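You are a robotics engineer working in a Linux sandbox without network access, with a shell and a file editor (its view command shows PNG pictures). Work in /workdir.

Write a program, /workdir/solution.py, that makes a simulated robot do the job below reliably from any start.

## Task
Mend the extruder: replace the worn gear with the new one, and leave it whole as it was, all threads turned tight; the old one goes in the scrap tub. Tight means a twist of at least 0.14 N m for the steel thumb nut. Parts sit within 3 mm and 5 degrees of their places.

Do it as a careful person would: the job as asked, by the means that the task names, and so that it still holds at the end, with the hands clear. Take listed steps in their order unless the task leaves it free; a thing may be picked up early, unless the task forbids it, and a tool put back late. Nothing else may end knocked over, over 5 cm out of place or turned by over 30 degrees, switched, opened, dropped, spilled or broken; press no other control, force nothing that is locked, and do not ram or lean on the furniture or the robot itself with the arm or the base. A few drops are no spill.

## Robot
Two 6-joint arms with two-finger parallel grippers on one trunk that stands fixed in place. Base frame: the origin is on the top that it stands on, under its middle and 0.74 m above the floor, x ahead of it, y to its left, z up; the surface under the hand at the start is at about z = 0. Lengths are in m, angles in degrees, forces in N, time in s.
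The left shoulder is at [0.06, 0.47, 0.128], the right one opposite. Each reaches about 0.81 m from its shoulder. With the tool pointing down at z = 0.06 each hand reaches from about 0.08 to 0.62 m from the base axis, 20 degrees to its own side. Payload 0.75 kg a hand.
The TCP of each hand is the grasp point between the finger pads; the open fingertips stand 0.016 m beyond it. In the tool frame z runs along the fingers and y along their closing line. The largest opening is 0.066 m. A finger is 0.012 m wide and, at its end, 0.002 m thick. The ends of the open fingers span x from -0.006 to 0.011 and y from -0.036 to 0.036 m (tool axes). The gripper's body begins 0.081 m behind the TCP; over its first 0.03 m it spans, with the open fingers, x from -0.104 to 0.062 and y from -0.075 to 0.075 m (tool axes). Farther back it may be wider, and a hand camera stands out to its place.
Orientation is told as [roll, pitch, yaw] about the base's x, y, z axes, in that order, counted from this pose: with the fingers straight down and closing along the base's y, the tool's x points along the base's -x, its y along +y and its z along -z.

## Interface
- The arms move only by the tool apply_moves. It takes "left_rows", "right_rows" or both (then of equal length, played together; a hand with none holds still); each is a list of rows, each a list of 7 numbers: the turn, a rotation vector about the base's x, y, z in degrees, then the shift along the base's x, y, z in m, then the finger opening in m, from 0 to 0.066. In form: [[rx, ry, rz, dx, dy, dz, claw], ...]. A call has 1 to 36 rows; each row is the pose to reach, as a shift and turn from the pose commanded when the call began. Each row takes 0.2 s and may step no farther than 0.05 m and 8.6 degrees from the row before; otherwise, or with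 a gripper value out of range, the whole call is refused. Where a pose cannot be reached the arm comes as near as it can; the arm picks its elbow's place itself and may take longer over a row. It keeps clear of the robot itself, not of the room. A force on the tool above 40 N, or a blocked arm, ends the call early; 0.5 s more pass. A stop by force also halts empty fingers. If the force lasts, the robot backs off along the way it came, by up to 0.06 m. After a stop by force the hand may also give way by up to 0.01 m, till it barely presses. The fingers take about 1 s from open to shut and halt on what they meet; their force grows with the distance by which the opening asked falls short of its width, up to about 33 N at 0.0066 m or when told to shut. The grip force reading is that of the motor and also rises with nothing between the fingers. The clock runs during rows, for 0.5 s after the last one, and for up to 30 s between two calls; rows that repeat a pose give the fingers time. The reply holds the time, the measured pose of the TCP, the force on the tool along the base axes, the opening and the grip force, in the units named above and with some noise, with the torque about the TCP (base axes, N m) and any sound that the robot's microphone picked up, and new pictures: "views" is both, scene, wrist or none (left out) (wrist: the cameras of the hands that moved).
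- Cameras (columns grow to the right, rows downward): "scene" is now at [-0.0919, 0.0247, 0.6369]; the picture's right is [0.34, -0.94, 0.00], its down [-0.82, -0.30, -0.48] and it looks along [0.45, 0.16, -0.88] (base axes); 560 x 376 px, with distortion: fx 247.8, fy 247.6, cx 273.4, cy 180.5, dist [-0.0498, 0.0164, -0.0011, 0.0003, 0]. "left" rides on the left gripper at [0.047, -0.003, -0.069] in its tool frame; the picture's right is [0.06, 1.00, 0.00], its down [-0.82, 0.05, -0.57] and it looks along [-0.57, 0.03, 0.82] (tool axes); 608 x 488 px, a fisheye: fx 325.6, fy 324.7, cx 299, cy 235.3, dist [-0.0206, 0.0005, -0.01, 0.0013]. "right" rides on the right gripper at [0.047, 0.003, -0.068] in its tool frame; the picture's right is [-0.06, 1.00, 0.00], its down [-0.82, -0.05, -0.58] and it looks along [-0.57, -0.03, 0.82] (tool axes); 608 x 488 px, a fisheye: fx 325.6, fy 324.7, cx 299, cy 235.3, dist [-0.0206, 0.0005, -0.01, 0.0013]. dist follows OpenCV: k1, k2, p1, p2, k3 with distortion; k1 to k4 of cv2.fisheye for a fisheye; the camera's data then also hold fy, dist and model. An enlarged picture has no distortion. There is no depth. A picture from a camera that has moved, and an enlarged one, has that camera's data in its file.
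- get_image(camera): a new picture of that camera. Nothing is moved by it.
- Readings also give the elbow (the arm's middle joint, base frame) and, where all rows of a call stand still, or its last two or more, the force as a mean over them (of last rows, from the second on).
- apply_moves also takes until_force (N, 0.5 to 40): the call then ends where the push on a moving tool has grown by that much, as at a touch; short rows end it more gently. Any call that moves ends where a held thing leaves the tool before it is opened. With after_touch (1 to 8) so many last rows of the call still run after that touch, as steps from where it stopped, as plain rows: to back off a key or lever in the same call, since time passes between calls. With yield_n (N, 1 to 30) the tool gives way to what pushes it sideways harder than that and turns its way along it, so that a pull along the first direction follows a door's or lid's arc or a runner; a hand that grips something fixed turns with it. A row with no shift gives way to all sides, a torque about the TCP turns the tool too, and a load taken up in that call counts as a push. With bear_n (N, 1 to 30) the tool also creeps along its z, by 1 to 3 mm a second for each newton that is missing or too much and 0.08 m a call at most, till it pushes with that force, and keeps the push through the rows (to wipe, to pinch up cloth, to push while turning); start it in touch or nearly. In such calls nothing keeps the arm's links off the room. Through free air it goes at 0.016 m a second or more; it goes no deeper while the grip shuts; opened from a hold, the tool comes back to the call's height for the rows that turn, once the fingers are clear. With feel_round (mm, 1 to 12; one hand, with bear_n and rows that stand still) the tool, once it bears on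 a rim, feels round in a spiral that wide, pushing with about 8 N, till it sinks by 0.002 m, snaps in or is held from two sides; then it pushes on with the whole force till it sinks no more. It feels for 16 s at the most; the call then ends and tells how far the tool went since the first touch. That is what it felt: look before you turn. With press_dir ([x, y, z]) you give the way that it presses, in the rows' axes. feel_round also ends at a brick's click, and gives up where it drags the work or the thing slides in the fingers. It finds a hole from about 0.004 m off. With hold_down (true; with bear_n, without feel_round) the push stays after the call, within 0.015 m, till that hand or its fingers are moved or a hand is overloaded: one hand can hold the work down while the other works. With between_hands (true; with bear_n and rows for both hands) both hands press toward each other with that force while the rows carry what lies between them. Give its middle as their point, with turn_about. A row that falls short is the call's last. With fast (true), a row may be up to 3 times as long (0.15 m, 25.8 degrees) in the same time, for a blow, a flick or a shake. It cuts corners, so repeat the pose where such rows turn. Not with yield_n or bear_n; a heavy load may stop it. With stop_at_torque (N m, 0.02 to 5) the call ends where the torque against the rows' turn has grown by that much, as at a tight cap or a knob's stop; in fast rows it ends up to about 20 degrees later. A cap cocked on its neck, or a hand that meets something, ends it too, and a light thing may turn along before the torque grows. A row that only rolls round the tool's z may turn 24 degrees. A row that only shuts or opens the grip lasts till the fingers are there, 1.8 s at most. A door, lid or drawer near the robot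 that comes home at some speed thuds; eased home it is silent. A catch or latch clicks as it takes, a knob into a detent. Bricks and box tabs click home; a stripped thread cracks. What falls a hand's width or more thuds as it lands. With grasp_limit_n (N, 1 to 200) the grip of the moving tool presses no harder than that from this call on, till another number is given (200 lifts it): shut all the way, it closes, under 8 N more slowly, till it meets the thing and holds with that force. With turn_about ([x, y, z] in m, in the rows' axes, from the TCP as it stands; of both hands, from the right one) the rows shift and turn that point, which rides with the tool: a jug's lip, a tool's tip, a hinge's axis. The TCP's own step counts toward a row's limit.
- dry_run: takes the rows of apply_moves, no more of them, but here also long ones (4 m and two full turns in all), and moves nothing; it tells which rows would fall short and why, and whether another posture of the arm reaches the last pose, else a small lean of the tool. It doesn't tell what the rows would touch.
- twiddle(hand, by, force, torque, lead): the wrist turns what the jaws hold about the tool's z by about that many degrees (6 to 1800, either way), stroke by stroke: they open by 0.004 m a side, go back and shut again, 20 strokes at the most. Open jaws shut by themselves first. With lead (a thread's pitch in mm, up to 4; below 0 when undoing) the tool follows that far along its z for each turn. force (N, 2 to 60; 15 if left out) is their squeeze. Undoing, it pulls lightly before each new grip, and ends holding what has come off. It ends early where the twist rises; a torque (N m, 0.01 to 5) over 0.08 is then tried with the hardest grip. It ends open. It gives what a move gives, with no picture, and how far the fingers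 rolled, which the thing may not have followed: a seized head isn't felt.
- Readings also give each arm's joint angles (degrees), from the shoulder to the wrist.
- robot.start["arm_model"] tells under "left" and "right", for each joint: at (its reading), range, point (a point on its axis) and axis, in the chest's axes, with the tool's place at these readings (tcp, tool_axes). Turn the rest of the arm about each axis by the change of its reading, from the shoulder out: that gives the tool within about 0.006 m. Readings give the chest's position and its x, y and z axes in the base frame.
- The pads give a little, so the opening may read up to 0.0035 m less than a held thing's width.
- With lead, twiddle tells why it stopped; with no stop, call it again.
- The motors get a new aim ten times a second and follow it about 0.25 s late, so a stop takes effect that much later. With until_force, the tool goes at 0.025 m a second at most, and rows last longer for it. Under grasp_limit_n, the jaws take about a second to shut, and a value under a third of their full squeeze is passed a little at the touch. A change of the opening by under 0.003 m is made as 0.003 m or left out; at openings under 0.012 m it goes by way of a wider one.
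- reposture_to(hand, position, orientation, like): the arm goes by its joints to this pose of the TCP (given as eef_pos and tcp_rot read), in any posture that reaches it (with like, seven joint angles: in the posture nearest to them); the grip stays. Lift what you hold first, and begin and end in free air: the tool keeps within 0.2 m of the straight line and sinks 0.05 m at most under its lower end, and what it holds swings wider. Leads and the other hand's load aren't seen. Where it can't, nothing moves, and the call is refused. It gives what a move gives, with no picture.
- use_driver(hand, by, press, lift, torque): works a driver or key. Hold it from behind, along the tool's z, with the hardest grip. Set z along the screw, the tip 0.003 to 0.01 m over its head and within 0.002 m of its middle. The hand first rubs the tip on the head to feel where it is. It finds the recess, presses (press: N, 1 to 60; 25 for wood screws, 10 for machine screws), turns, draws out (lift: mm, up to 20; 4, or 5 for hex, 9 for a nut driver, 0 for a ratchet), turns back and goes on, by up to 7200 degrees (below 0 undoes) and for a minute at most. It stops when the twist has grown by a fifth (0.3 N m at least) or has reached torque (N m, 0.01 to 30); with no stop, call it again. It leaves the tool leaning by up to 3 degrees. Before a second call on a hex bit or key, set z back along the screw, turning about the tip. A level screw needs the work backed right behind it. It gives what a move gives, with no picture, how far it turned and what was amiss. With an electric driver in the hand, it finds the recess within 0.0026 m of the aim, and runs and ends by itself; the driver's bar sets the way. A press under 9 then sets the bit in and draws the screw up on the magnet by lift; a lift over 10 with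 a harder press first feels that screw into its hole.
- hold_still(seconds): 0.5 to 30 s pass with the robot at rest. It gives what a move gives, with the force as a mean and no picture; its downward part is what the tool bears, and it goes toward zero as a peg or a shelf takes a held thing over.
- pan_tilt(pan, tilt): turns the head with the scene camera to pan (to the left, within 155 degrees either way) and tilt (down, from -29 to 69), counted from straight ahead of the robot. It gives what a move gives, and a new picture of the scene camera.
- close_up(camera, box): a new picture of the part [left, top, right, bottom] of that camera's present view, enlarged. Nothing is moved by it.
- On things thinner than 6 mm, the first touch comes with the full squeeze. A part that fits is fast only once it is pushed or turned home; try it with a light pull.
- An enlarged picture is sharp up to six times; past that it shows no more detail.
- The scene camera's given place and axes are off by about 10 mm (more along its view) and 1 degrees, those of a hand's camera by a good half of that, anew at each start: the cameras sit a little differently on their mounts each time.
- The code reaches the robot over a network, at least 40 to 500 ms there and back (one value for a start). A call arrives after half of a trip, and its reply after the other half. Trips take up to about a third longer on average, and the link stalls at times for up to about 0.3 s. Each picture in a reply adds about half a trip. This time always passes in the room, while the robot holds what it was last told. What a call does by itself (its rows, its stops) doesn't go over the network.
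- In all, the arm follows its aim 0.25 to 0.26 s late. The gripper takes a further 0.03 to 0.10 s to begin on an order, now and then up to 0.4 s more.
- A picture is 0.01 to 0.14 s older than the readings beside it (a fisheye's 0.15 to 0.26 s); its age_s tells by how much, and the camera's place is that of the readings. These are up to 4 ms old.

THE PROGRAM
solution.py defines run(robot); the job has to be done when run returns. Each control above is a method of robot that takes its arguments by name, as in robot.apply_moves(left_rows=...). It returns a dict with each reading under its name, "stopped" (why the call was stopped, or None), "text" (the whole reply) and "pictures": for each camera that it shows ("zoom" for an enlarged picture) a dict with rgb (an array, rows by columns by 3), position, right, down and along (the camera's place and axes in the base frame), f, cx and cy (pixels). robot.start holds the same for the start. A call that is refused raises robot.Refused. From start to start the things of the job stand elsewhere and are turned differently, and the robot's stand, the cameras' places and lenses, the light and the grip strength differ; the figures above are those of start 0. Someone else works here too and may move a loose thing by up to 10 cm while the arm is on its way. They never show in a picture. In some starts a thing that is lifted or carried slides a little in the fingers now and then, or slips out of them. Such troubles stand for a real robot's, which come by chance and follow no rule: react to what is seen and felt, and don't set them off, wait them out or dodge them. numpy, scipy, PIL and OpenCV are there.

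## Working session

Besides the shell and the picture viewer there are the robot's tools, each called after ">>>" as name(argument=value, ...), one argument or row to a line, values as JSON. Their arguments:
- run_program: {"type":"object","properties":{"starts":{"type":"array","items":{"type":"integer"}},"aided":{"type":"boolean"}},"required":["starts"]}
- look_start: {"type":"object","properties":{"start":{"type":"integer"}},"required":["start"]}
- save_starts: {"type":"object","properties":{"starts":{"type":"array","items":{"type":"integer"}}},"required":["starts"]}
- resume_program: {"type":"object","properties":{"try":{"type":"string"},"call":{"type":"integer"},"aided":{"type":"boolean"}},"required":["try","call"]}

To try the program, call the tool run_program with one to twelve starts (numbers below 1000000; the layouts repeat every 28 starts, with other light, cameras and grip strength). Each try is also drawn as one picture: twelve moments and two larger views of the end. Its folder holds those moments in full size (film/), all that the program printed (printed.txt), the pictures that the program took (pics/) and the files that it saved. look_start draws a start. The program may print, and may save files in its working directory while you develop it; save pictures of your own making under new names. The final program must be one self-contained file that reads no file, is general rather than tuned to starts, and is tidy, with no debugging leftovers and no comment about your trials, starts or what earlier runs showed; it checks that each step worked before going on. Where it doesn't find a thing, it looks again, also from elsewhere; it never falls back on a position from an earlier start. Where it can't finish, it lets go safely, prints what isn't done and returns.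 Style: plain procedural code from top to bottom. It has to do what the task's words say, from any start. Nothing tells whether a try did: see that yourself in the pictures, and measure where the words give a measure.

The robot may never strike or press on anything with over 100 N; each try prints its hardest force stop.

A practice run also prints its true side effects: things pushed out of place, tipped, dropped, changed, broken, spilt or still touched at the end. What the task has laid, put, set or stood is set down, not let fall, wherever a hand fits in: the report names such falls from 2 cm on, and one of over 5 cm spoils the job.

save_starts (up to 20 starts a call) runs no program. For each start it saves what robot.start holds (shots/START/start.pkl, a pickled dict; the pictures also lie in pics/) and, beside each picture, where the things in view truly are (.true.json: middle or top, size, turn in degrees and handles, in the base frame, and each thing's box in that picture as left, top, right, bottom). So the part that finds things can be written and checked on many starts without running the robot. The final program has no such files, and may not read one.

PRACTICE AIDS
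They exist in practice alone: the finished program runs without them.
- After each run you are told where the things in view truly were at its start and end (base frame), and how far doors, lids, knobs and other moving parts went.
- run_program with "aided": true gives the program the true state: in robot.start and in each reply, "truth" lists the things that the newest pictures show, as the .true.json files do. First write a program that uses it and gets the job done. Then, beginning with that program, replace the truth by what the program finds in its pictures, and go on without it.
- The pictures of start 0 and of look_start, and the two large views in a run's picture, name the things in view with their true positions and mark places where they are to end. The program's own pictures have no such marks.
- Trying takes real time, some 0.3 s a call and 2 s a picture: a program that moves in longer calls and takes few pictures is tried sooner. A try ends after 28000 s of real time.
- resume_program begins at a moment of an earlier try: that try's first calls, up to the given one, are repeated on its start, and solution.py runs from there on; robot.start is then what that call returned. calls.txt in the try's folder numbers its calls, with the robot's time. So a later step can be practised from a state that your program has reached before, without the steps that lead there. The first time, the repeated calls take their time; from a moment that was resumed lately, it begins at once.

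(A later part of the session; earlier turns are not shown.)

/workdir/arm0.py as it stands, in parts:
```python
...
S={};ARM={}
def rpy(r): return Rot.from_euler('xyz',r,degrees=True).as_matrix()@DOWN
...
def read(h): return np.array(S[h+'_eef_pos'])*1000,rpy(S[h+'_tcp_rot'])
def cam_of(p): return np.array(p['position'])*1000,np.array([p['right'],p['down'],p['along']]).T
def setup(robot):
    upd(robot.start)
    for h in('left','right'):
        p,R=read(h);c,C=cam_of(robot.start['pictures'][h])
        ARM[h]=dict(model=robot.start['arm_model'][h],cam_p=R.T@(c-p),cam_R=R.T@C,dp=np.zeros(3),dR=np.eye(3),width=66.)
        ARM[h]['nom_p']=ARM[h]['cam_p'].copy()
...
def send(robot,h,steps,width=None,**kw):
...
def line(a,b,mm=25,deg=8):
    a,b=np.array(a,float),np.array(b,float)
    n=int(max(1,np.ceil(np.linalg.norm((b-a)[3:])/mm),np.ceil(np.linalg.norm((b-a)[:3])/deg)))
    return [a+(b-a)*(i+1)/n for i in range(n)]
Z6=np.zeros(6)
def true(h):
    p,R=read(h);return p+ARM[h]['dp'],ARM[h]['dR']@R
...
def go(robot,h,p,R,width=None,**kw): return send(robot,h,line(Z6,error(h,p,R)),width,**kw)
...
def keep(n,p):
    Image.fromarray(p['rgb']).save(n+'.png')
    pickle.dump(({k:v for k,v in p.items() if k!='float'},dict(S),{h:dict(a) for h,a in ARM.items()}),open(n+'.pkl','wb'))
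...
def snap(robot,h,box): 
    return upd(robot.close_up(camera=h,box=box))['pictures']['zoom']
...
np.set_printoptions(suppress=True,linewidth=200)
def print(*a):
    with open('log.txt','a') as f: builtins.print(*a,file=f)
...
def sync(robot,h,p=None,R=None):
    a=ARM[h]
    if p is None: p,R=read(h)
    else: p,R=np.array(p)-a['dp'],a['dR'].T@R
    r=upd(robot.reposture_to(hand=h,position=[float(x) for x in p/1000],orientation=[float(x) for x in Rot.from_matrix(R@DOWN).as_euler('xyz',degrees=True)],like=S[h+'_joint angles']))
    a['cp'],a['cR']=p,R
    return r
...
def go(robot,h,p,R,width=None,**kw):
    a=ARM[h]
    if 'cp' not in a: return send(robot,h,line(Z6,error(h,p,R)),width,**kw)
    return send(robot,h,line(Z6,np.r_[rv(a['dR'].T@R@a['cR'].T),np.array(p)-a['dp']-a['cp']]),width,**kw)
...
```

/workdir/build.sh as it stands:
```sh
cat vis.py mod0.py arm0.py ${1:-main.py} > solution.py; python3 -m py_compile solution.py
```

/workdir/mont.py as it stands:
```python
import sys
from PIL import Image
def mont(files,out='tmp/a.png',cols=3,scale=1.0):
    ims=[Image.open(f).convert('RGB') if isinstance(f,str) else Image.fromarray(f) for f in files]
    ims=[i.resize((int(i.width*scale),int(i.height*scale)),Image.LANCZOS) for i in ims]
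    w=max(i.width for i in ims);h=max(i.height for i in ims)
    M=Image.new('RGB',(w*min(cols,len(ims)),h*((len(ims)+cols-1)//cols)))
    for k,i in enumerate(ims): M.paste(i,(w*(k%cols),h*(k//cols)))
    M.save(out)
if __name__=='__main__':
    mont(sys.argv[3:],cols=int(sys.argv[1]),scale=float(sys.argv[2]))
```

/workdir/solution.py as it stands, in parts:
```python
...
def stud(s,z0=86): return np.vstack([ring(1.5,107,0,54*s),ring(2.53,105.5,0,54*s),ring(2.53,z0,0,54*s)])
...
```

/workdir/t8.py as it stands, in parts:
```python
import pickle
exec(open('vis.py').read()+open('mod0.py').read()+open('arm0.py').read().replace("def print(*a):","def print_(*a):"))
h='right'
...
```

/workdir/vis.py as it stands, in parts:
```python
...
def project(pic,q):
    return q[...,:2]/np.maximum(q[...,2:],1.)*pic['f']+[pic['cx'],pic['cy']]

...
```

```bash
cd /workdir
cat > main.py <<'E'
def run(robot):
    setup(robot);h='right'
    send(robot,h,line(Z6,[0,0,0,-100,350,0]));send(robot,h,line(Z6,[0,0,90,0,0,0]));Y=rpy([0,0,90])
    sync(robot,h,read(h)[0],Y);go(robot,h,[60,-200,200],Y,28)
    send(robot,'left',line(Z6,[0,0,0,0,0,80]));send(robot,'left',line(Z6,[0,0,0,-130,0,0]));send(robot,'left',line(Z6,[0,0,-90,0,0,0]))
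    sync(robot,'left',read('left')[0],rpy([0,0,-90]));go(robot,'left',[90,130,260],rpy([0,-50,-90]),66)
    for k,y in enumerate((90,180,135)):
        go(robot,h,[60,-200,200],rpy([0,0,y]));send(robot,h,[Z6]);keep(f'L{k}',snap(robot,'left',[200,40,400,240]));keep(f'S{k}',snap(robot,'scene',[300,40,560,260]))
    for p in ([130,-300,330],[100,-310,330],[100,-330,300],[95,-330,140],[95,-350,36],[186,-373,36],[0,-373,36],[-60,-330,20],[60,-340,20],[60,-320,20]):
        go(robot,h,[60,-200,200],Y);print(p,robot.dry_run(right_rows=[[0,0,0,*((np.array(p)-[60,-200,200])/1000),.028]])['text'])
E
sh build.sh; python3 - <<'E'
import pickle,json,glob,numpy as np
st=pickle.load(open('shots/7/start.pkl','rb'));m=st['arm_model']['right']
print(m['range'],np.round(m['point'],3).tolist(),m['at'],m['tcp']);print(st['arm_model']['left']['range']);print(st.keys());print(st['pictures']['scene'].keys())
for s in range(28):
    st=pickle.load(open(f'shots/{s}/start.pkl','rb'));T={}
    for f in glob.glob(f'shots/{s}/pics/*.true.json'):
        d=json.load(open(f))
        for t in (d if isinstance(d,list) else d.get('things',d)): T[t['name']]=t
    g=lambda n:(np.round(np.array(T[n].get('centre',T[n].get('top')))[:2]*1000).astype(int).tolist(),) if n in T else None
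    print(s,g('gear bridge')[0][1],'gear',g('new gear'),'tub',g('scrap tub'),'leaf',g('leaflet'),T.get('leaflet',{}).get('yaw'),st['head pan, tilt'],np.round(np.array(st['left_eef_pos'])*1000),np.round(np.array(st['right_eef_pos'])*1000),round(st['left_tcp_rot'][2]),round(st['right_tcp_rot'][2]))
E
```

```text
[[-175.0, 175.0], [-104.0, 70.0], [0.0, 0.0], [2.0, 178.0], [-175.0, 175.0], [-105.0, 126.0], [-175.0, 175.0]] [[0.06, -0.47, -0.048], [0.06, -0.47, 0.0], [0.06, -0.47, 0.0], [0.031, -0.44, 0.303], [0.163, -0.576, 0.366], [0.23, -0.644, 0.397], [0.229, -0.643, 0.292]] [-45.71, -19.15, 0.0, 90.84, 0.08, 108.87, -45.69] [0.2284, -0.6421, 0.1975]
[[-175.0, 175.0], [-104.0, 70.0], [0.0, 0.0], [2.0, 178.0], [-175.0, 175.0], [-105.0, 126.0], [-175.0, 175.0]]
dict_keys(['stopped', 'text', 'clock', 'left_eef_pos', 'left_tcp_rot', 'left_ft_force', 'left_moment', 'left_width', 'left_gripper_force', 'left_joint angles', 'left_elbow', 'right_eef_pos', 'right_tcp_rot', 'right_ft_force', 'right_moment', 'right_width', 'right_gripper_force', 'right_joint angles', 'right_elbow', 'chest position', 'chest axes', 'head pan, tilt', 'pictures', 'arm_model'])
dict_keys(['position', 'right', 'down', 'along', 'f', 'cx', 'cy', 'fy', 'dist', 'model', 'age_s', 'rgb'])
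0 -20 gear ([9, 126],) tub ([95, 250],) leaf ([265, -16],) -89.0 [20.0, 61.3] [217. 192. 259.] [ 228. -643.  325.] 0 0
1 -120 gear ([17, -305],) tub ([95, 150],) leaf ([253, -76],) -86.0 [0.5, 68.8] [300. 470. 306.] [ 220. -277.  312.] 0 0
2 -20 gear ([14, -259],) tub ([95, 250],) leaf None None [2.6, 67.8] [228. 643. 321.] [ 228. -643.  326.] 0 0
3 -20 gear ([61, 115],) tub ([95, 250],) leaf ([258, 21],) -90.0 [8.5, 68.8] [202. 208. 344.] [ 228. -642.  325.] 0 0
4 -20 gear ([76, -327],) tub ([95, 250],) leaf None None [4.6, 68.8] [228. 642. 319.] [ 228. -642.  325.] 0 0
5 -120 gear ([120, -272],) tub ([95, 150],) leaf ([264, -146],) -92.0 [-1.3, 68.8] [297. 470. 310.] [ 228. -271.  317.] 0 0
6 -70 gear ([12, -198],) tub ([123, 75],) leaf ([264, -70],) -90.0 [-3.1, 68.8] [227. 642. 256.] [ 222. -276.  259.] 0 0
7 -20 gear ([27, -296],) tub ([95, 250],) leaf None None [-12.6, 68.8] [228. 642. 322.] [ 229. -642.  325.] 0 0
8 -20 gear ([10, -200],) tub ([95, 250],) leaf None None [-14.9, 68.8] [228. 642. 320.] [ 228. -643.  325.] 0 0
9 -120 gear ([-6, -296],) tub ([95, 150],) leaf ([242, -141],) -94.0 [-9.3, 68.8] [300. 470. 324.] [ 209. -286.  340.] 0 0
10 -120 gear ([11, -310],) tub ([95, 150],) leaf ([242, -138],) -89.0 [-22.0, 65.0] [300. 470. 324.] [ 226. -273.  340.] 0 0
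11 -120 gear ([20, -279],) tub ([95, 150],) leaf ([264, -142],) -90.0 [-10.2, 68.8] [300. 470. 324.] [ 204. -290.  338.] 0 0
12 -20 gear ([106, -287],) tub ([95, 250],) leaf None None [-14.2, 67.9] [228. 643. 322.] [ 228. -643.  325.] 0 0
13 -120 gear ([186, -373],) tub ([95, 150],) leaf ([243, -105],) -88.0 [-15.7, 68.3] [300. 471. 278.] [ 196. -214.  283.] 0 0
14 -120 gear ([118, -259],) tub ([95, 150],) leaf ([255, -100],) -91.0 [-15.2, 68.8] [300. 470. 324.] [ 196. -213.  353.] 0 0
15 -120 gear ([2, -180],) tub ([95, 150],) leaf ([249, -198],) -85.0 [-16.8, 62.8] [295. 471. 322.] [ 192. -216.  354.] 0 0
16 -20 gear ([93, -339],) tub ([95, 250],) leaf ([260, 31],) -87.0 [4.2, 68.8] [227. 642. 296.] [ 230. -176.  299.] 0 0
17 -120 gear ([170, -364],) tub ([95, 150],) leaf ([252, -87],) -94.0 [-4.2, 68.8] [298. 470. 322.] [ 193. -216.  359.] 0 0
18 -70 gear ([89, 83],) tub ([95, 200],) leaf ([264, -71],) -88.0 [16.1, 65.0] [227. 642. 284.] [ 224. -183.  291.] 0 0
19 -20 gear ([-2, -248],) tub ([95, 250],) leaf None None [13.6, 66.3] [228. 642. 320.] [ 228. -642.  325.] 0 0
20 -120 gear ([-2, -179],) tub ([95, 150],) leaf ([268, -115],) -91.0 [-11.9, 68.8] [300. 470. 324.] [ 232. -348.  380.] 0 0
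21 -120 gear ([-2, -217],) tub ([95, 150],) leaf ([254, -167],) -87.0 [-5.1, 64.8] [300. 470. 324.] [ 196. -212.  259.] 0 0
22 -20 gear ([56, -335],) tub ([95, 250],) leaf ([258, -73],) -91.0 [-2.9, 60.2] [227. 643. 325.] [ 222. -187.  258.] 0 0
23 -120 gear ([92, -267],) tub ([95, 150],) leaf ([249, -145],) -92.0 [-19.7, 68.8] [300. 470. 289.] [ 223. -275.  294.] 0 0
24 -120 gear ([13, -287],) tub ([95, 150],) leaf ([253, -174],) -88.0 [-0.5, 68.6] [300. 470. 324.] [ 222. -276.  337.] 0 0
25 -70 gear ([82, -163],) tub ([95, 200],) leaf ([243, -18],) -92.0 [21.5, 66.8] [227. 642. 275.] [ 196. -214.  280.] 0 0
26 -20 gear ([4, -242],) tub ([95, 250],) leaf None None [-6.9, 68.8] [228. 642. 320.] [ 228. -643.  326.] 0 0
27 -120 gear ([140, -248],) tub ([95, 150],) leaf ([271, -139],) -90.0 [-9.7, 68.4] [299. 470. 323.] [ 232. -268.  359.] 0 0
```

>>> run_program(
  starts=[7],
  aided=true,
)

```text
start 7: the program ran to its end; ended at 49 s after 41 calls; force stops 0; side effects: none; picture: runs/020_start7/film.png
truly, at the start (base frame, m): new gear middle [0.027, -0.296, 0.014], turned 119.0 degrees; gear bridge middle [0.095, -0.02, 0.09], turned -90.0 degrees; steel thumb nut middle [0.095, 0.034, 0.101], turned -90.0 degrees; steel thumb nut middle [0.095, -0.074, 0.101], turned -90.0 degrees; worn gear middle [0.095, -0.028, 0.062], turned -90.0 degrees; scrap tub top [0.095, 0.25, 0.004], turned -90.0 degrees
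truly, at the end (base frame, m): new gear middle [0.027, -0.296, 0.014], turned 119.0 degrees; gear bridge middle [0.095, -0.02, 0.09], turned -90.0 degrees; steel thumb nut middle [0.095, 0.034, 0.101], turned -90.0 degrees; steel thumb nut middle [0.095, -0.074, 0.101], turned -90.0 degrees; worn gear middle [0.095, -0.028, 0.062], turned -90.0 degrees; scrap tub top [0.095, 0.25, 0.004], turned -90.0 degrees; gear holder middle [0.105, -0.21, 0.009], turned -90.0 degrees; leaflet middle [0.255, -0.026, 0.142], turned -94.0 degrees
```

```bash
cd /workdir && cut -c1-220 runs/020_start7/log.txt; cat > t9.py <<'E'
import pickle
from mont import mont
exec(open('vis.py').read()+open('mod0.py').read()+open('arm0.py').read().replace("def print(*a):","def print_(*a):"))
ims=[]
for f in('L0','L1','L2','S0','S1','S2'):
    pic,S_,A=pickle.load(open(f'runs/020_start7/{f}.pkl','rb'));S.update(S_);p,R=read('right');c,C=cam_of(pic)
    im=np.clip((pic['rgb']/255.)**.55*255,0,255).astype('u1').copy()
    def L(a,b,col):
        u=project(pic,(np.array([a,b],float)@R.T+p-c)@C).astype(int);cv2.line(im,tuple(map(int,u[0])),tuple(map(int,u[1])),col,1)
    for z in(-81,-111):
        q=[(-104,-75,z),(62,-75,z),(62,75,z),(-104,75,z)]
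        for i in range(4): L(q[i],q[i-1],(0,255,0))
    L((0,0,16),(0,0,-200),(255,0,0));L((-20,0,0),(20,0,0),(255,0,0));L((0,-20,0),(0,20,0),(255,0,0))
    ims.append(im)
mont(ims,cols=3,scale=.85)
E
python3 t9.py
```

```text
[130, -300, 330] every row is in reach
[100, -310, 330] every row is in reach
[100, -330, 300] every row is in reach
[95, -330, 140] every row is in reach
[95, -350, 36] right hand would fall short: row 1 (row 1: the arm would meet the robot's body; short by 0.02 m and 0.0 degrees; no clear posture reaches the last pose from here; it does with the tool turned by [-30.0, 0.
[186, -373, 36] right hand would fall short: row 1 (row 1: the arm would meet the robot's body; short by 0.015 m and 0.0 degrees; no clear posture reaches the last pose from here; it does with the tool turned by [-15.0, 
[0, -373, 36] right hand would fall short: row 1 (row 1: the arm would meet the robot's body; short by 0.046 m and 0.0 degrees; no clear posture reaches the last pose from here)
[-60, -330, 20] every row is in reach
[60, -340, 20] right hand would fall short: row 1 (row 1: the arm would meet the robot's body; short by 0.017 m and 0.0 degrees; no clear posture reaches the last pose from here; it does with the tool turned by [-11.0, -
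[60, -320, 20] every row is in reach
```

View /workdir/tmp/a.png

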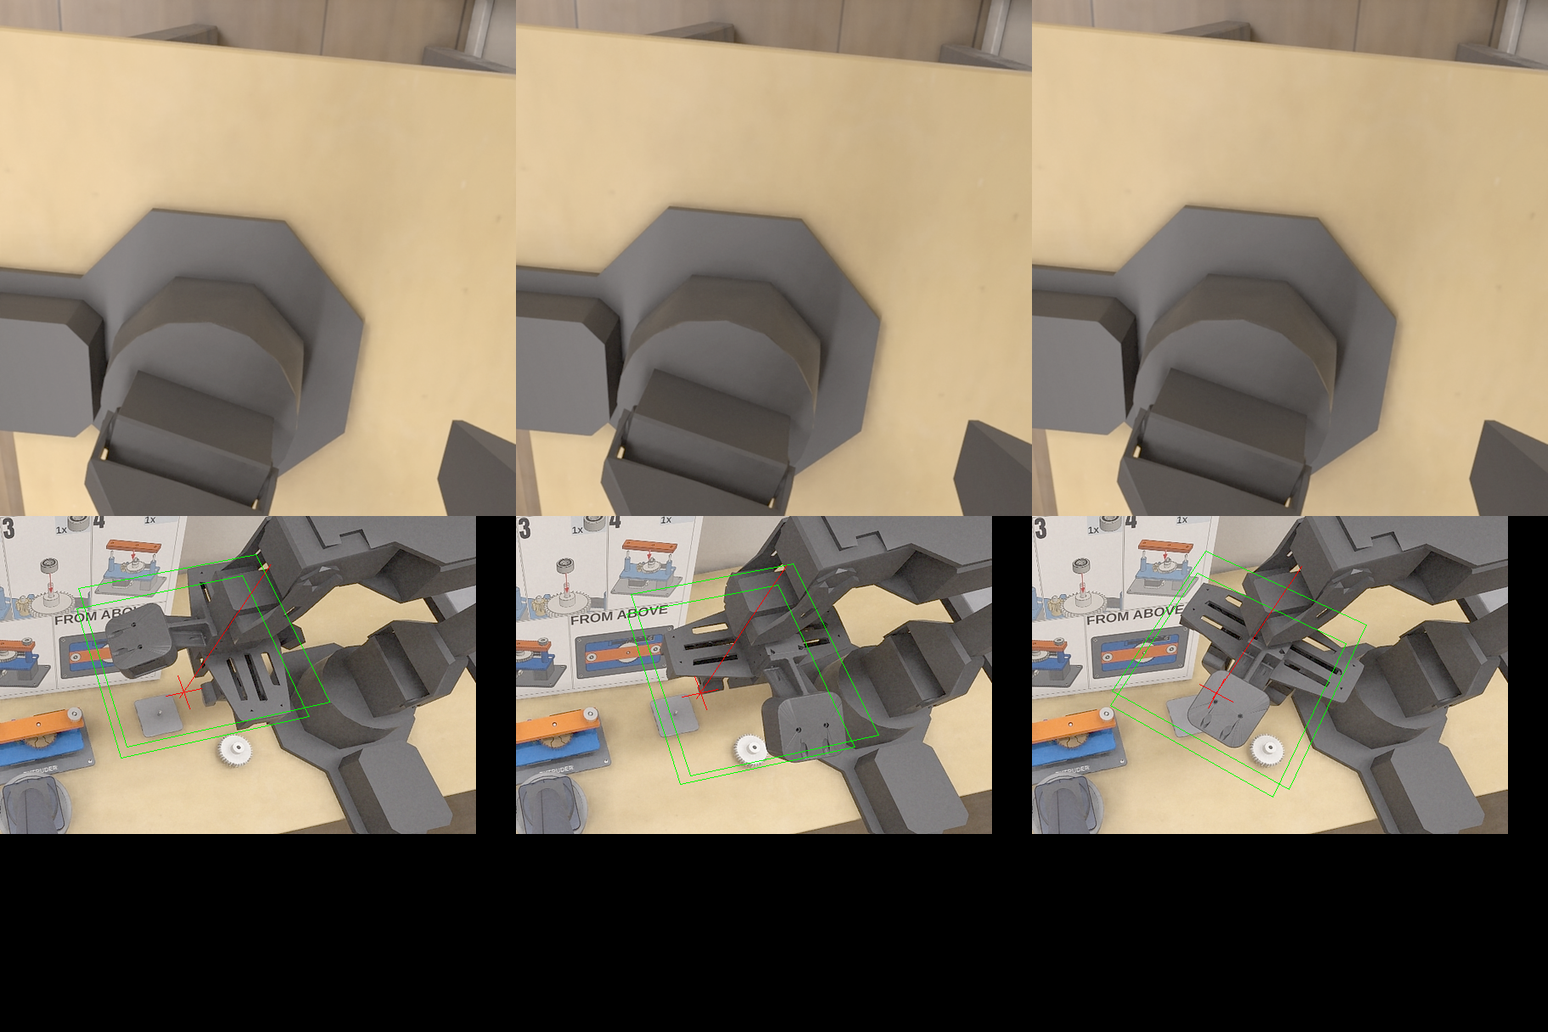

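```bash
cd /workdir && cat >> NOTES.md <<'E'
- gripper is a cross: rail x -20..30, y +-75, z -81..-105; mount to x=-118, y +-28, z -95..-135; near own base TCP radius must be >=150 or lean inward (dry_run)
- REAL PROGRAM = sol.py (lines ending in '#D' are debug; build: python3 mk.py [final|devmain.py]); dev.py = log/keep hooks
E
cat > sol.py <<'E'
"""Mend the extruder: strip the stack, scrap the worn gear, build it up again and tighten the nuts.

Lengths are in mm and angles in degrees. A pose is a 4 x 4 matrix, in the base frame unless said
otherwise. A step is a rotation vector and a shift, six numbers in the base's axes.
"""
import cv2
import numpy as np
from numpy.linalg import inv, norm
from scipy.spatial.transform import Rotation


# ---------------------------------------------------------------------------- poses and shapes

def pose(turn=(0, 0, 0), shift=(0, 0, 0)):
    T = np.eye(4)
    T[:3, :3] = Rotation.from_rotvec(np.radians(turn)).as_matrix()
    T[:3, 3] = shift
    return T


def at(x, y, z, yaw=0.):
    return pose((0, 0, yaw), (x, y, z))


def turn_of(T):
    return np.degrees(Rotation.from_matrix(T[:3, :3]).as_rotvec())


def yaw_of(T):
    return np.degrees(np.arctan2(-T[0, 1], T[1, 1]))


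def tilt_of(T):
    return np.degrees(np.arccos(min(abs(T[2, 2]), 1.)))


def wrap(angle):
    return (angle + 180) % 360 - 180


def carry(T, points):
    return np.asarray(points) @ T[:3, :3].T + T[:3, 3]


def nudge(T, step):
    return pose(turn_of(pose(step[:3]) @ T), T[:3, 3] + step[3:])


def gap(A, B):
    """The step that takes pose A to pose B."""
    return np.r_[turn_of(B @ inv(A)), B[:3, 3] - A[:3, 3]]


def raised(T, height):
    return at(0, 0, height) @ T


def apart(A, B):
    return norm(A[:2, 3] - B[:2, 3])


def ring(r, z, y=0.):
    a = np.radians(np.arange(0, 360, 7.5))
    return np.column_stack([r * np.cos(a), y + r * np.sin(a), np.full(len(a), z)])


def rod(r, low, high, y=0.):
    return np.vstack([ring(r, low, y), ring(r, high, y)])


def slab(half_x, half_y, low, high, corner=0., chamfer=0.):
    layers = []
    for inset, z in ((chamfer, low), (0, low + chamfer), (0, high - chamfer), (chamfer, high)):
        arc = ring(corner - inset, z)[:13:2] + [half_x - corner, half_y - corner, 0]
        layers += [arc * [sx, sy, 1] for sx in (-1, 1) for sy in (-1, 1)]
    return np.vstack(layers)


def lattice(xs, ys, zs):
    return np.array([[x, y, z] for x in xs for y in ys for z in zs], float)


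# ---------------------------------------------------------------------------- what things look like
# A model lists convex bodies from front to back: (kind of edge or None, corners, hides those behind).
# A part's origin is the middle of its underside, the extruder's is on the bench under the bridge.

STUD_Y, STUD_TIP, SHAFT_Y, SHAFT_TIP = 54., 107., -7.7, 93.2
NUT_DOWN, NUT_LOOSE, PITCH = 95., 100., .8

GEAR = {'model': [('dark', ring(2.7, 27.5), False), ('any', rod(7.9, 18, 27.5), True),
                  ('any', ring(20.5, 17.5), True)],
        'rings': [(2.7, 27.5), (7.8, 27.5), (20.5, 17.5)], 'bodies': [rod(24, 10, 18), rod(8, 0, 28)],
        'half': (23.5, 23.5, 14), 'width': 16, 'grip': 24.5}
BEARING = {'model': [('light', ring(4.44, 8), False), ('dark', ring(6.31, 8), False)],
           'rings': [(4.44, 8), (6.31, 8)], 'bodies': [rod(8, 0, 8)],
           'half': (8, 8, 4), 'width': 16, 'grip': 6.5}
NUT = {'model': [('any', ring(3.3, 12.1), False), ('any', ring(8.67, 12.1), True)],
       'rings': [(3.3, 12.1), (8.67, 12.1)], 'bodies': [rod(9, 0, 12)],
       'half': (9, 9, 6), 'width': 18, 'grip': 7.5}
BRIDGE = {'model': [('dark', ring(2.93, 10, y), False) for y in (-STUD_Y, SHAFT_Y, STUD_Y)]
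          + [('orange', slab(12, 64, 0, 10), True)],
          'bodies': [slab(12, 64, 0, 10)], 'half': (12, 64, 5), 'width': 24, 'grip': 7.}
SHAPE = {'right nut': NUT, 'left nut': NUT, 'bridge': BRIDGE, 'bearing': BEARING,
         'worn gear': GEAR, 'new gear': GEAR}
# For each part: its y on the extruder, the height at which it rests there, and the tip of its pin.
SEAT = {'right nut': (-STUD_Y, NUT_LOOSE, STUD_TIP), 'left nut': (STUD_Y, NUT_LOOSE, STUD_TIP),
        'bridge': (0., 85., STUD_TIP), 'bearing': (SHAFT_Y, 76., SHAFT_TIP),
        'worn gear': (SHAFT_Y, 48., SHAFT_TIP), 'new gear': (SHAFT_Y, 48., SHAFT_TIP)}

# The robot. Points of a finger are in the tool frame, with y counted from its inner face.
SHOULDER = {'right': np.array([60., -470., 128.]), 'left': np.array([60., 470., 128.])}
FINGER_TIP = np.array([[8.39, 0, 16], [-1.38, -.16, 15.68], [8.39, 1.57, 16], [-16.45, 4.08, -25],
                       [12.42, 11.17, -5]])
FINGER = [np.array([[8.39, 0, 16], [-1.38, -.16, 15.68], [8.39, 1.57, 16], [-25, 6.5, -48],
                    [16.3, 20.3, -25], [15, 4, -25]]),
          np.array([[-25, 6.5, -48], [20, 6, -25], [22, 20, -22], [22, 70, -22], [-25, 70, -48]])]
GRIPPER = np.vstack([lattice((-17, 13), (-27, 27), (-10,)), lattice((-25, 18), (-55, -35, 35, 55), (-45,)),
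                     lattice((-20, 30), range(-75, 76, 25), (-81, -105)),
                     lattice((62,), (-20, 20), (-60, -100)),
                     lattice((-55, -80, -104), (-28, 0, 28), (-90,)), lattice((-118,), (-28, 0, 28), (-120,))])
PAD = np.array([2.5, 0., 12.])      # where the fingers hold a thing
WRIST, ARM_LENGTH = 200., 598.      # from the TCP back to the wrist, and from there to the shoulder at most
TRAVEL = 175.                       # commanded height at which a carried part clears the extruder
HAND_VIEW = (140, 40, 460, 340)
BENCH = (-130., 290., -440., 440.)  # x and y limits of the area that is searched

NOW = {}        # the newest readings
ARM = {}        # for each hand: commanded pose, calibration and what it holds
ROOM = {}       # extruder, tub, leaflet, free bench and the scene camera's calibration
PLACE = {}      # where each part was last seen
MOUNTED = set()


def extruder_model():
    """The extruder with the parts that are on it."""
    model = []
    for nut in ('right nut', 'left nut'):
        y = SEAT[nut][0]
        if nut in MOUNTED:
            model.append((None, rod(9, NUT_DOWN, NUT_LOOSE + 12, y), True))
        else:
            model.append(('any', np.vstack([ring(1.5, STUD_TIP, y), rod(2.53, 96, 105.5, y)]), True))
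    if 'bridge' in MOUNTED:
        model.append(('orange', slab(12, 64, 85, 95), True))
    else:
        model.append(('any', ring(1.7, SHAFT_TIP, SHAFT_Y), False))
    if MOUNTED & {'worn gear', 'new gear'}:
        model += [(None, rod(24, 58, 66, SHAFT_Y), True), (None, rod(8, 66, 84, SHAFT_Y), True)]
    return model + [('blue', rod(6.4, 48, 85, y), True) for y in (-STUD_Y, STUD_Y)] + [
        (None, slab(5, 40, 48, 57) + [25, -14, 0], True),
        ('blue', slab(30.08, 63.95, 42.3, 48.3, 5.5, .8), True),
        ('plate', slab(45.2, 80.3, 1.2, 5.2, 5.6, .8), True)]


def seat_of(part, z=None):
    y, rest, _ = SEAT[part]
    return ROOM['extruder'] @ at(0, y, rest if z is None else z)


# ---------------------------------------------------------------------------- vision

def ramp(value, zero, one):
    return np.clip((value - zero) / (one - zero), 0, 1)


def likeness(kind, rgb):
    """How much these colours look like this kind of surface, from 0 to 1."""
    level = np.log(rgb + 8.)
    red, blue = level[..., 0] - level[..., 1], level[..., 2] - level[..., 1]
    if kind == 'blue':
        return ramp(blue - red, .35, .65)
    if kind == 'orange':
        return ramp(red, .42, .6) * ramp(-blue, .2, .45)
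    if kind == 'red':
        return ramp(red, .6, .8) * ramp(-blue, .45, .25)
    if kind == 'white':
        return ramp(-blue, .3, .17) * ramp(abs(red), .3, .2) * ramp(rgb.max(-1), 60, 100)
    return ramp(-blue, .17, .3) * ramp(red, .55, .45)


def edge_gate(kind, inside, outside):
    """How well the colours on the two sides suit this kind of edge."""
    if kind in ('blue', 'orange'):
        return likeness(kind, inside) * (1 - likeness(kind, outside))
    if kind == 'plate':
        return (1 - likeness('wood', inside)) * (1 - likeness('blue', inside)) * likeness('wood', outside)
    if kind == 'finger':
        return ramp(inside.max(-1), 110, 70) * ramp(outside.max(-1) - inside.max(-1), 10, 40)
    if kind == 'dark':
        return ramp(outside.mean(-1) / (inside.mean(-1) + 5), 1.15, 1.6)
    if kind == 'light':
        return edge_gate('dark', outside, inside)
    return 1.


def project(pic, points):
    q = carry(inv(pic['eye']), points)
    return q[..., :2] / np.maximum(q[..., 2:], 1.) * pic['f'] + [pic['cx'], pic['cy']]


def sample(image, pixels):
    pixels = pixels.astype('f4')
    return cv2.remap(image, pixels[..., 0], pixels[..., 1], cv2.INTER_LINEAR)


def hide(mask, pixels):
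    hull = cv2.convexHull(np.clip(pixels, -9000, 9000).round().astype(np.int32))
    cv2.fillConvexPoly(mask, hull, 1)
    cv2.polylines(mask, [hull], True, 1, 8)


def outlines(pic, model, T, spacing):
    """For each body: its kind of edge, and the visible points of its outline with their normals."""
    hidden = pic['hidden'].copy()
    found = []
    for kind, corners, hides in model:
        pixels = project(pic, carry(T, corners))
        if kind:
            first = cv2.convexHull(pixels.astype('f4'), returnPoints=False)[:, 0]
            second = np.roll(first, -1)
            side = pixels[second] - pixels[first]
            length = norm(side, axis=1) + 1e-9
            ends = np.r_[0, np.cumsum(length)]
            count = int(np.clip(ends[-1] / spacing, 16, 600))
            along = (np.arange(count) + .5) * ends[-1] / count
            k = np.searchsorted(ends, along) - 1
            share = ((along - ends[k]) / length[k])[:, None]
            points = corners[first[k]] * (1 - share) + corners[second[k]] * share
            normals = side[k, ::-1] * [1, -1] / length[k, None]
            where = project(pic, carry(T, points))
            seen = (where > 8).all(1) & (where < np.array(hidden.shape[::-1]) - 9).all(1)
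            seen[seen] = hidden[where[seen, 1].astype(int), where[seen, 0].astype(int)] == 0
            if seen.any():
                found.append((kind, points[seen], normals[seen], where[seen]))
        if hides:
            hide(hidden, pixels)
    return found


def find_edges(pic, kind, where, normals, reach):
    """The best edge of this kind within reach along each normal, and how far it is to be trusted."""
    line = where[:, None] + normals[:, None] * np.arange(-reach - 5, reach + 6)[:, None]
    across = (normals[:, ::-1] * [1.5, -1.5])[:, None]
    profile = sum(sample(pic['rgb'], line + k * across) for k in (-1, 0, 1)) / 3
    shifted = [profile[:, k:k + 2 * reach + 3] for k in range(9)]
    slope = norm(shifted[3] - shifted[5], axis=2) * (np.minimum(shifted[2], shifted[6]).max(2) > 0)
    score = slope * edge_gate(kind, sum(shifted[:3]) / 3, sum(shifted[6:]) / 3)
    score = score[:, 1:-1] * (slope[:, 1:-1] >= np.maximum(slope[:, :-2], slope[:, 2:]))
    best = np.argmax(score * (1 - .5 * (np.arange(-reach, reach + 1) / (reach + 1)) ** 2), 1)
    rows = np.arange(len(where))
    before, peak, after = (slope[rows, best + k] for k in range(3))
    fine = np.clip(.5 * (before - after) / np.minimum(before - 2 * peak + after, -1e-6), -.5, .5)
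    return where + normals * (best - reach + fine)[:, None], ramp(score[rows, best], 6, 25)


def fit(pic, model, T, slack, reaches=(10, 6, 3, 3), spacing=4):
    """Lay a model on the picture's edges, starting at pose T, which may be off by about slack
    (degrees, mm). Gives the pose, and the number and share of outline points that found their edge."""
    start, eye = T, pic['eye']
    stiffness = 1 / np.repeat(slack, 3) ** 2.
    for reach in reaches:
        bodies = [(points, normals) + find_edges(pic, kind, where, normals, reach)
                  for kind, points, normals, where in outlines(pic, model, T, spacing)]
        if not bodies:
            return T, 0, 0.
        points, normals, edges, trust = (np.concatenate(column) for column in zip(*bodies))
        for k in range(6):
            world = carry(T, points)
            q = carry(inv(eye), world)
            miss = ((edges - project(pic, world)) * normals).sum(1)
            pull = np.column_stack([normals, -(normals * q[:, :2]).sum(1) / q[:, 2]]) @ eye[:3, :3].T
            pull *= pic['f'] / q[:, 2:]
            J = np.hstack([np.radians(np.cross(world - T[:3, 3], pull)), pull])
            scale = max(.6, reach * .6 * .7 ** k)
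            weight = trust / (scale + miss ** 2 / scale) ** 2
            T = nudge(T, np.linalg.solve(J.T @ (J * weight[:, None]) + np.diag(stiffness),
                                         J.T @ (weight * miss) + stiffness * gap(T, start)))
    good = (trust > .3) & (abs(miss) < 1.3)
    return T, int(good.sum()), float(good.mean())


def best_shift(pic, model, T, shifts):
    """The pose, of T moved by these shifts, at which the outlines part the right colours best."""
    image = cv2.GaussianBlur(pic['rgb'], (0, 0), 1.5)
    total = np.zeros(len(shifts))
    for kind, points, normals, _ in outlines(pic, model, T, 12):
        if kind != 'any':
            where = project(pic, carry(T, points)[None] + shifts[:, None])
            inside, outside = sample(image, where - 6 * normals), sample(image, where + 6 * normals)
            total += (edge_gate(kind, inside, outside) * (outside.max(-1) > 0)).sum(1)
    return at(*shifts[np.argmax(total)]) @ T


def plane(area, z, cell):
    """A grid of points at height z; its rows go along x and its columns along y."""
    x, y = np.meshgrid(np.arange(area[0], area[1], cell), np.arange(area[2], area[3], cell), indexing='ij')
    return np.dstack([x, y, np.full(x.shape, float(z))])


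def top_view(pics, points):
    """The colours at these points, each from the first picture that shows it, and which are shown."""
    image, shown = np.zeros(points.shape, 'f4'), np.zeros(points.shape[:2], bool)
    for pic in pics:
        where = project(pic, points)
        colour = sample(pic['rgb'], where)
        new = ~shown & (sample(1 - pic['hidden'].astype('f4'), where) > .99) & (colour.max(2) > 0)
        image[new] = colour[new]
        shown |= new
    return image, shown


def patches(pics, kind, area, z, least):
    """Poses of the patches of this colour at height z that cover so many square mm, largest first.
    A pose's y runs along the patch."""
    points = plane(area, z, 1.)
    mask = (likeness(kind, top_view(pics, points)[0]) > .5).astype('u1')
    mask = cv2.morphologyEx(mask, cv2.MORPH_CLOSE, np.ones((5, 5)))
    contours = cv2.findContours(mask, cv2.RETR_EXTERNAL, cv2.CHAIN_APPROX_NONE)[0]
    found = []
    for contour in sorted(contours, key=cv2.contourArea, reverse=True):
        if cv2.contourArea(contour) > least:
            corners = cv2.boxPoints(cv2.minAreaRect(contour))[:, ::-1] + points[0, 0, :2]
            side = max(corners[1] - corners[0], corners[2] - corners[1], key=norm)
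            found.append(at(*corners.mean(0), z, np.degrees(np.arctan(-side[0] / (side[1] + 1e-9)))))
    return found


def ring_centres(pics, rings, area, z, cell, count):
    """Poses on a surface at height z where the pictures best show these rings (radius, height)."""
    total = 0.
    for radius, height in rings:
        image, shown = top_view(pics, plane(area, z + height, cell))
        level = cv2.GaussianBlur(np.log(image + 20), (0, 0), .8)
        dx, dy = np.gradient(level, axis=(0, 1))
        strength = (dx ** 2 + dy ** 2).sum(2) + .001
        field = ((dx + 1j * dy) ** 2).sum(2) / strength * cv2.erode(shown.astype('u1'), np.ones((7, 7)))
        size = int(radius / cell) + 4
        x, y = np.mgrid[-size:size + 1, -size:size + 1]
        band = np.exp(-(np.hypot(x, y) - radius / cell) ** 2 / 2)
        kernel = band / band.sum() * np.exp(2j * np.arctan2(y, x))
        total = total + cv2.filter2D(field.real, -1, kernel.real) + cv2.filter2D(field.imag, -1, kernel.imag)
    peaks = np.argwhere((total == cv2.dilate(total, np.ones((15, 15)))) & (total > .1 * len(rings)))
    peaks = sorted(peaks, key=lambda p: -total[p[0], p[1]])[:count]
    return [at(area[0] + i * cell, area[2] + j * cell, z) for i, j in peaks]


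def colour_suits(pic, part, T):
    """Tells the parts apart whose edges are alike."""
    def colour(r, z):
        return np.median(sample(pic['rgb'], project(pic, carry(T, ring(r, z)))[None])[0], axis=0)
    if SHAPE[part] is GEAR:
        return (likeness('white', colour(5.5, 28)) > .5) == (part == 'new gear')
    if SHAPE[part] is NUT:
        top = colour(5.4, 12).mean()
        return top > .6 * min(colour(3.9, 12).mean(), colour(7.3, 12).mean())
    return True


def confirm(pic, part, guesses, slack):
    """The best fit of the part from these guesses, or None where none is convincing."""
    best, most = None, 0.
    for guess in guesses:
        T, count, share = fit(pic, SHAPE[part]['model'], guess, slack, (8, 5, 3, 3), 3)
        log('  fit', part, brief(T), count, round(share, 2), bool(colour_suits(pic, part, T)))  #D
        least = .5 if SHAPE[part] is GEAR else .7
        if count >= 25 and share > least and count * share > most and colour_suits(pic, part, T):
            best, most = T, count * share
    return best


def around(T, reach):
    return T[0, 3] - reach, T[0, 3] + reach, T[1, 3] - reach, T[1, 3] + reach


def guesses_for(pics, part, area, z, cell):
    """Where in the area the part might stand on a surface at height z, likeliest first."""
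    if part == 'bridge':
        return [T @ at(0, 0, -10, yaw) for T in patches(pics, 'orange', area, z + 10, 1000)[:3]
                for yaw in (0, 180)]
    others = [other for other in PLACE if other != part and other not in MOUNTED]
    return [T for T in ring_centres(pics, SHAPE[part]['rings'], area, z, cell, 8)
            if not any(apart(T, PLACE[other]) < min(SHAPE[other]['half'][:2]) for other in others)][:5]


# ---------------------------------------------------------------------------- moving an arm

def measured(hand):
    """The tool's pose as the motors tell it."""
    turn = Rotation.from_euler('xyz', NOW[hand + '_tcp_rot'], degrees=True).as_rotvec()
    return pose(np.degrees(turn), 1000 * np.array(NOW[hand + '_eef_pos'])) @ pose((0, 180, 0))


def opening(hand):
    return 1000 * NOW[hand + '_width']


def heading(hand, T):
    """The direction from the shoulder to the wrist when the tool is at T."""
    x, y, _ = carry(T, (0, 0, -WRIST)) - SHOULDER[hand]
    return np.degrees(np.arctan2(y, x))


def roll_of(hand, T):
    return wrap(yaw_of(T) - heading(hand, T))


def reading_error(hand, T):
    """The step from the measured to the true pose near T. Its turn swings round with the arm."""
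    error = ARM[hand]['error']
    return np.r_[carry(at(0, 0, 0, heading(hand, T)), error[:3]), error[3:]]


def tool(hand):
    """The tool's true pose."""
    return nudge(measured(hand), reading_error(hand, measured(hand)))


def command_for(hand, T):
    return nudge(T, -reading_error(hand, T))


def stance(point, yaw, lean=0.):
    """The tool pose with its pads at the point, the fingers leaning away from the camera's side."""
    return at(*point, yaw) @ pose((0, 180 - lean, 0)) @ at(*-PAD)


def between(hand, A, B, mm=25., degrees=8.):
    """Poses from A to B, turning the way round that keeps the wrist within its range."""
    spin = roll_of(hand, B) - roll_of(hand, A) + wrap(heading(hand, B) - heading(hand, A))
    spin = np.array([0, 0, spin, 0, 0, 0])
    rest = gap(nudge(A, spin), B)
    count = int(max(norm(rest[3:]) / mm, (norm(spin) + norm(rest[:3])) / degrees)) + 1
    return [nudge(nudge(A, spin * s), rest * s) for s in np.arange(1, count + 1) / count]


def rows_for(hand, commands):
    arm = ARM[hand]
    return [(np.r_[gap(arm['aim'], T), arm['width']] / [1, 1, 1, 1000, 1000, 1000, 1000]).tolist()
            for T in commands]


def send(robot, hand, commands, width=None, torque=None):
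    """Run through these commanded poses. Tells whether the torque ended it; any other stop is an error."""
    arm = ARM[hand]
    arm['width'] = arm['width'] if width is None else width
    arm['parked'] = False
    options = {} if torque is None else {'stop_at_torque': torque}
    for k in range(0, len(commands), 36):
        batch = commands[k:k + 36]
        NOW.update(robot.apply_moves(**{hand + '_rows': rows_for(hand, batch)}, **options))
        trouble = NOW['stopped'] or ('the arm fell short' if 'out of reach' in NOW['text'] else None)
        arm['aim'] = measured(hand) if trouble else batch[-1]
        if trouble and torque and 'torque' in trouble:
            return True
        if trouble:
            raise RuntimeError(trouble)
    return False


def follow(robot, hand, commands, mm=25.):
    """Go in straight lines from one commanded pose to the next, and come to rest."""
    path = [ARM[hand]['aim']]
    for T in commands:
        path += between(hand, path[-1], T, mm)
    send(robot, hand, path[1:] + path[-1:])


def fingers(robot, hand, width):
    send(robot, hand, [ARM[hand]['aim']], width)


def rise(robot, hand, height, mm=12.):
    """Go straight up until the tool truly is at this height."""
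    for _ in range(3):
        if tool(hand)[2, 3] > height:
            return
        goal = command_for(hand, tool(hand))[2, 3] + height - tool(hand)[2, 3]
        follow(robot, hand, [raised(ARM[hand]['aim'], max(goal + 20 - ARM[hand]['aim'][2, 3], 8))], mm)


def swing_to(robot, hand, command):
    """Go by the joints, in free air. Afterwards the commanded pose is known exactly."""
    angles = Rotation.from_matrix((command @ pose((0, 180, 0)))[:3, :3]).as_euler('xyz', degrees=True)
    NOW.update(robot.reposture_to(hand=hand, position=(command[:3, 3] / 1000).tolist(),
                                  orientation=angles.tolist(), like=NOW[hand + '_joint angles']))
    ARM[hand]['aim'] = command


def in_lane(T):
    """The pose moved to the line over the extruder, along which the hand may turn freely."""
    return pose(turn_of(T), (ROOM['extruder'][0, 3], np.clip(T[1, 3], -290, 290), TRAVEL))


def route(hand, T):
    """Commanded poses that lead to the true pose T: up, along the lane and down."""
    here, there = ARM[hand]['aim'], command_for(hand, T)
    if apart(here, there) < 25 and norm(gap(here, there)[:3]) < 15:
        return [raised(there, max(here[2, 3] - there[2, 3], 0)), there]
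    return [raised(here, max(TRAVEL - here[2, 3], 0)), in_lane(here), in_lane(there),
            raised(there, max(TRAVEL - there[2, 3], 0)), there]


def park(robot, hand):
    """Take the hand up and aside, clear of the other arm and of the scene camera's view."""
    arm = ARM[hand]
    if arm['parked']:
        return
    side = np.sign(SHOULDER[hand][1])
    rest = at(120, 310 * side, 330, -90 * side) @ pose((0, 180, 0))
    if 'extruder' in ROOM:
        rise(robot, hand, TRAVEL - 20)
        follow(robot, hand, [in_lane(arm['aim']), at(0, 40 * side, 50) @ in_lane(pose(turn_of(arm['aim']), rest[:3, 3]))
                             @ np.eye(4)])
    else:
        high = raised(arm['aim'], max(350 - arm['aim'][2, 3], 0))
        back = at(min(150 - high[0, 3], 0) if abs(high[1, 3]) < 360 else 0, 0, 0) @ high
        follow(robot, hand, [high, back])
    swing_to(robot, hand, rest)
    arm['parked'] = True


def other_than(hand):
    return 'left' if hand == 'right' else 'right'


def travel(robot, hand, T):
    park(robot, other_than(hand))
    if len(route(hand, T)) > 2:
        rise(robot, hand, TRAVEL - 20)
    follow(robot, hand, route(hand, T))


def approach(robot, hand, T, tolerance, point=np.eye(4), tries=6):
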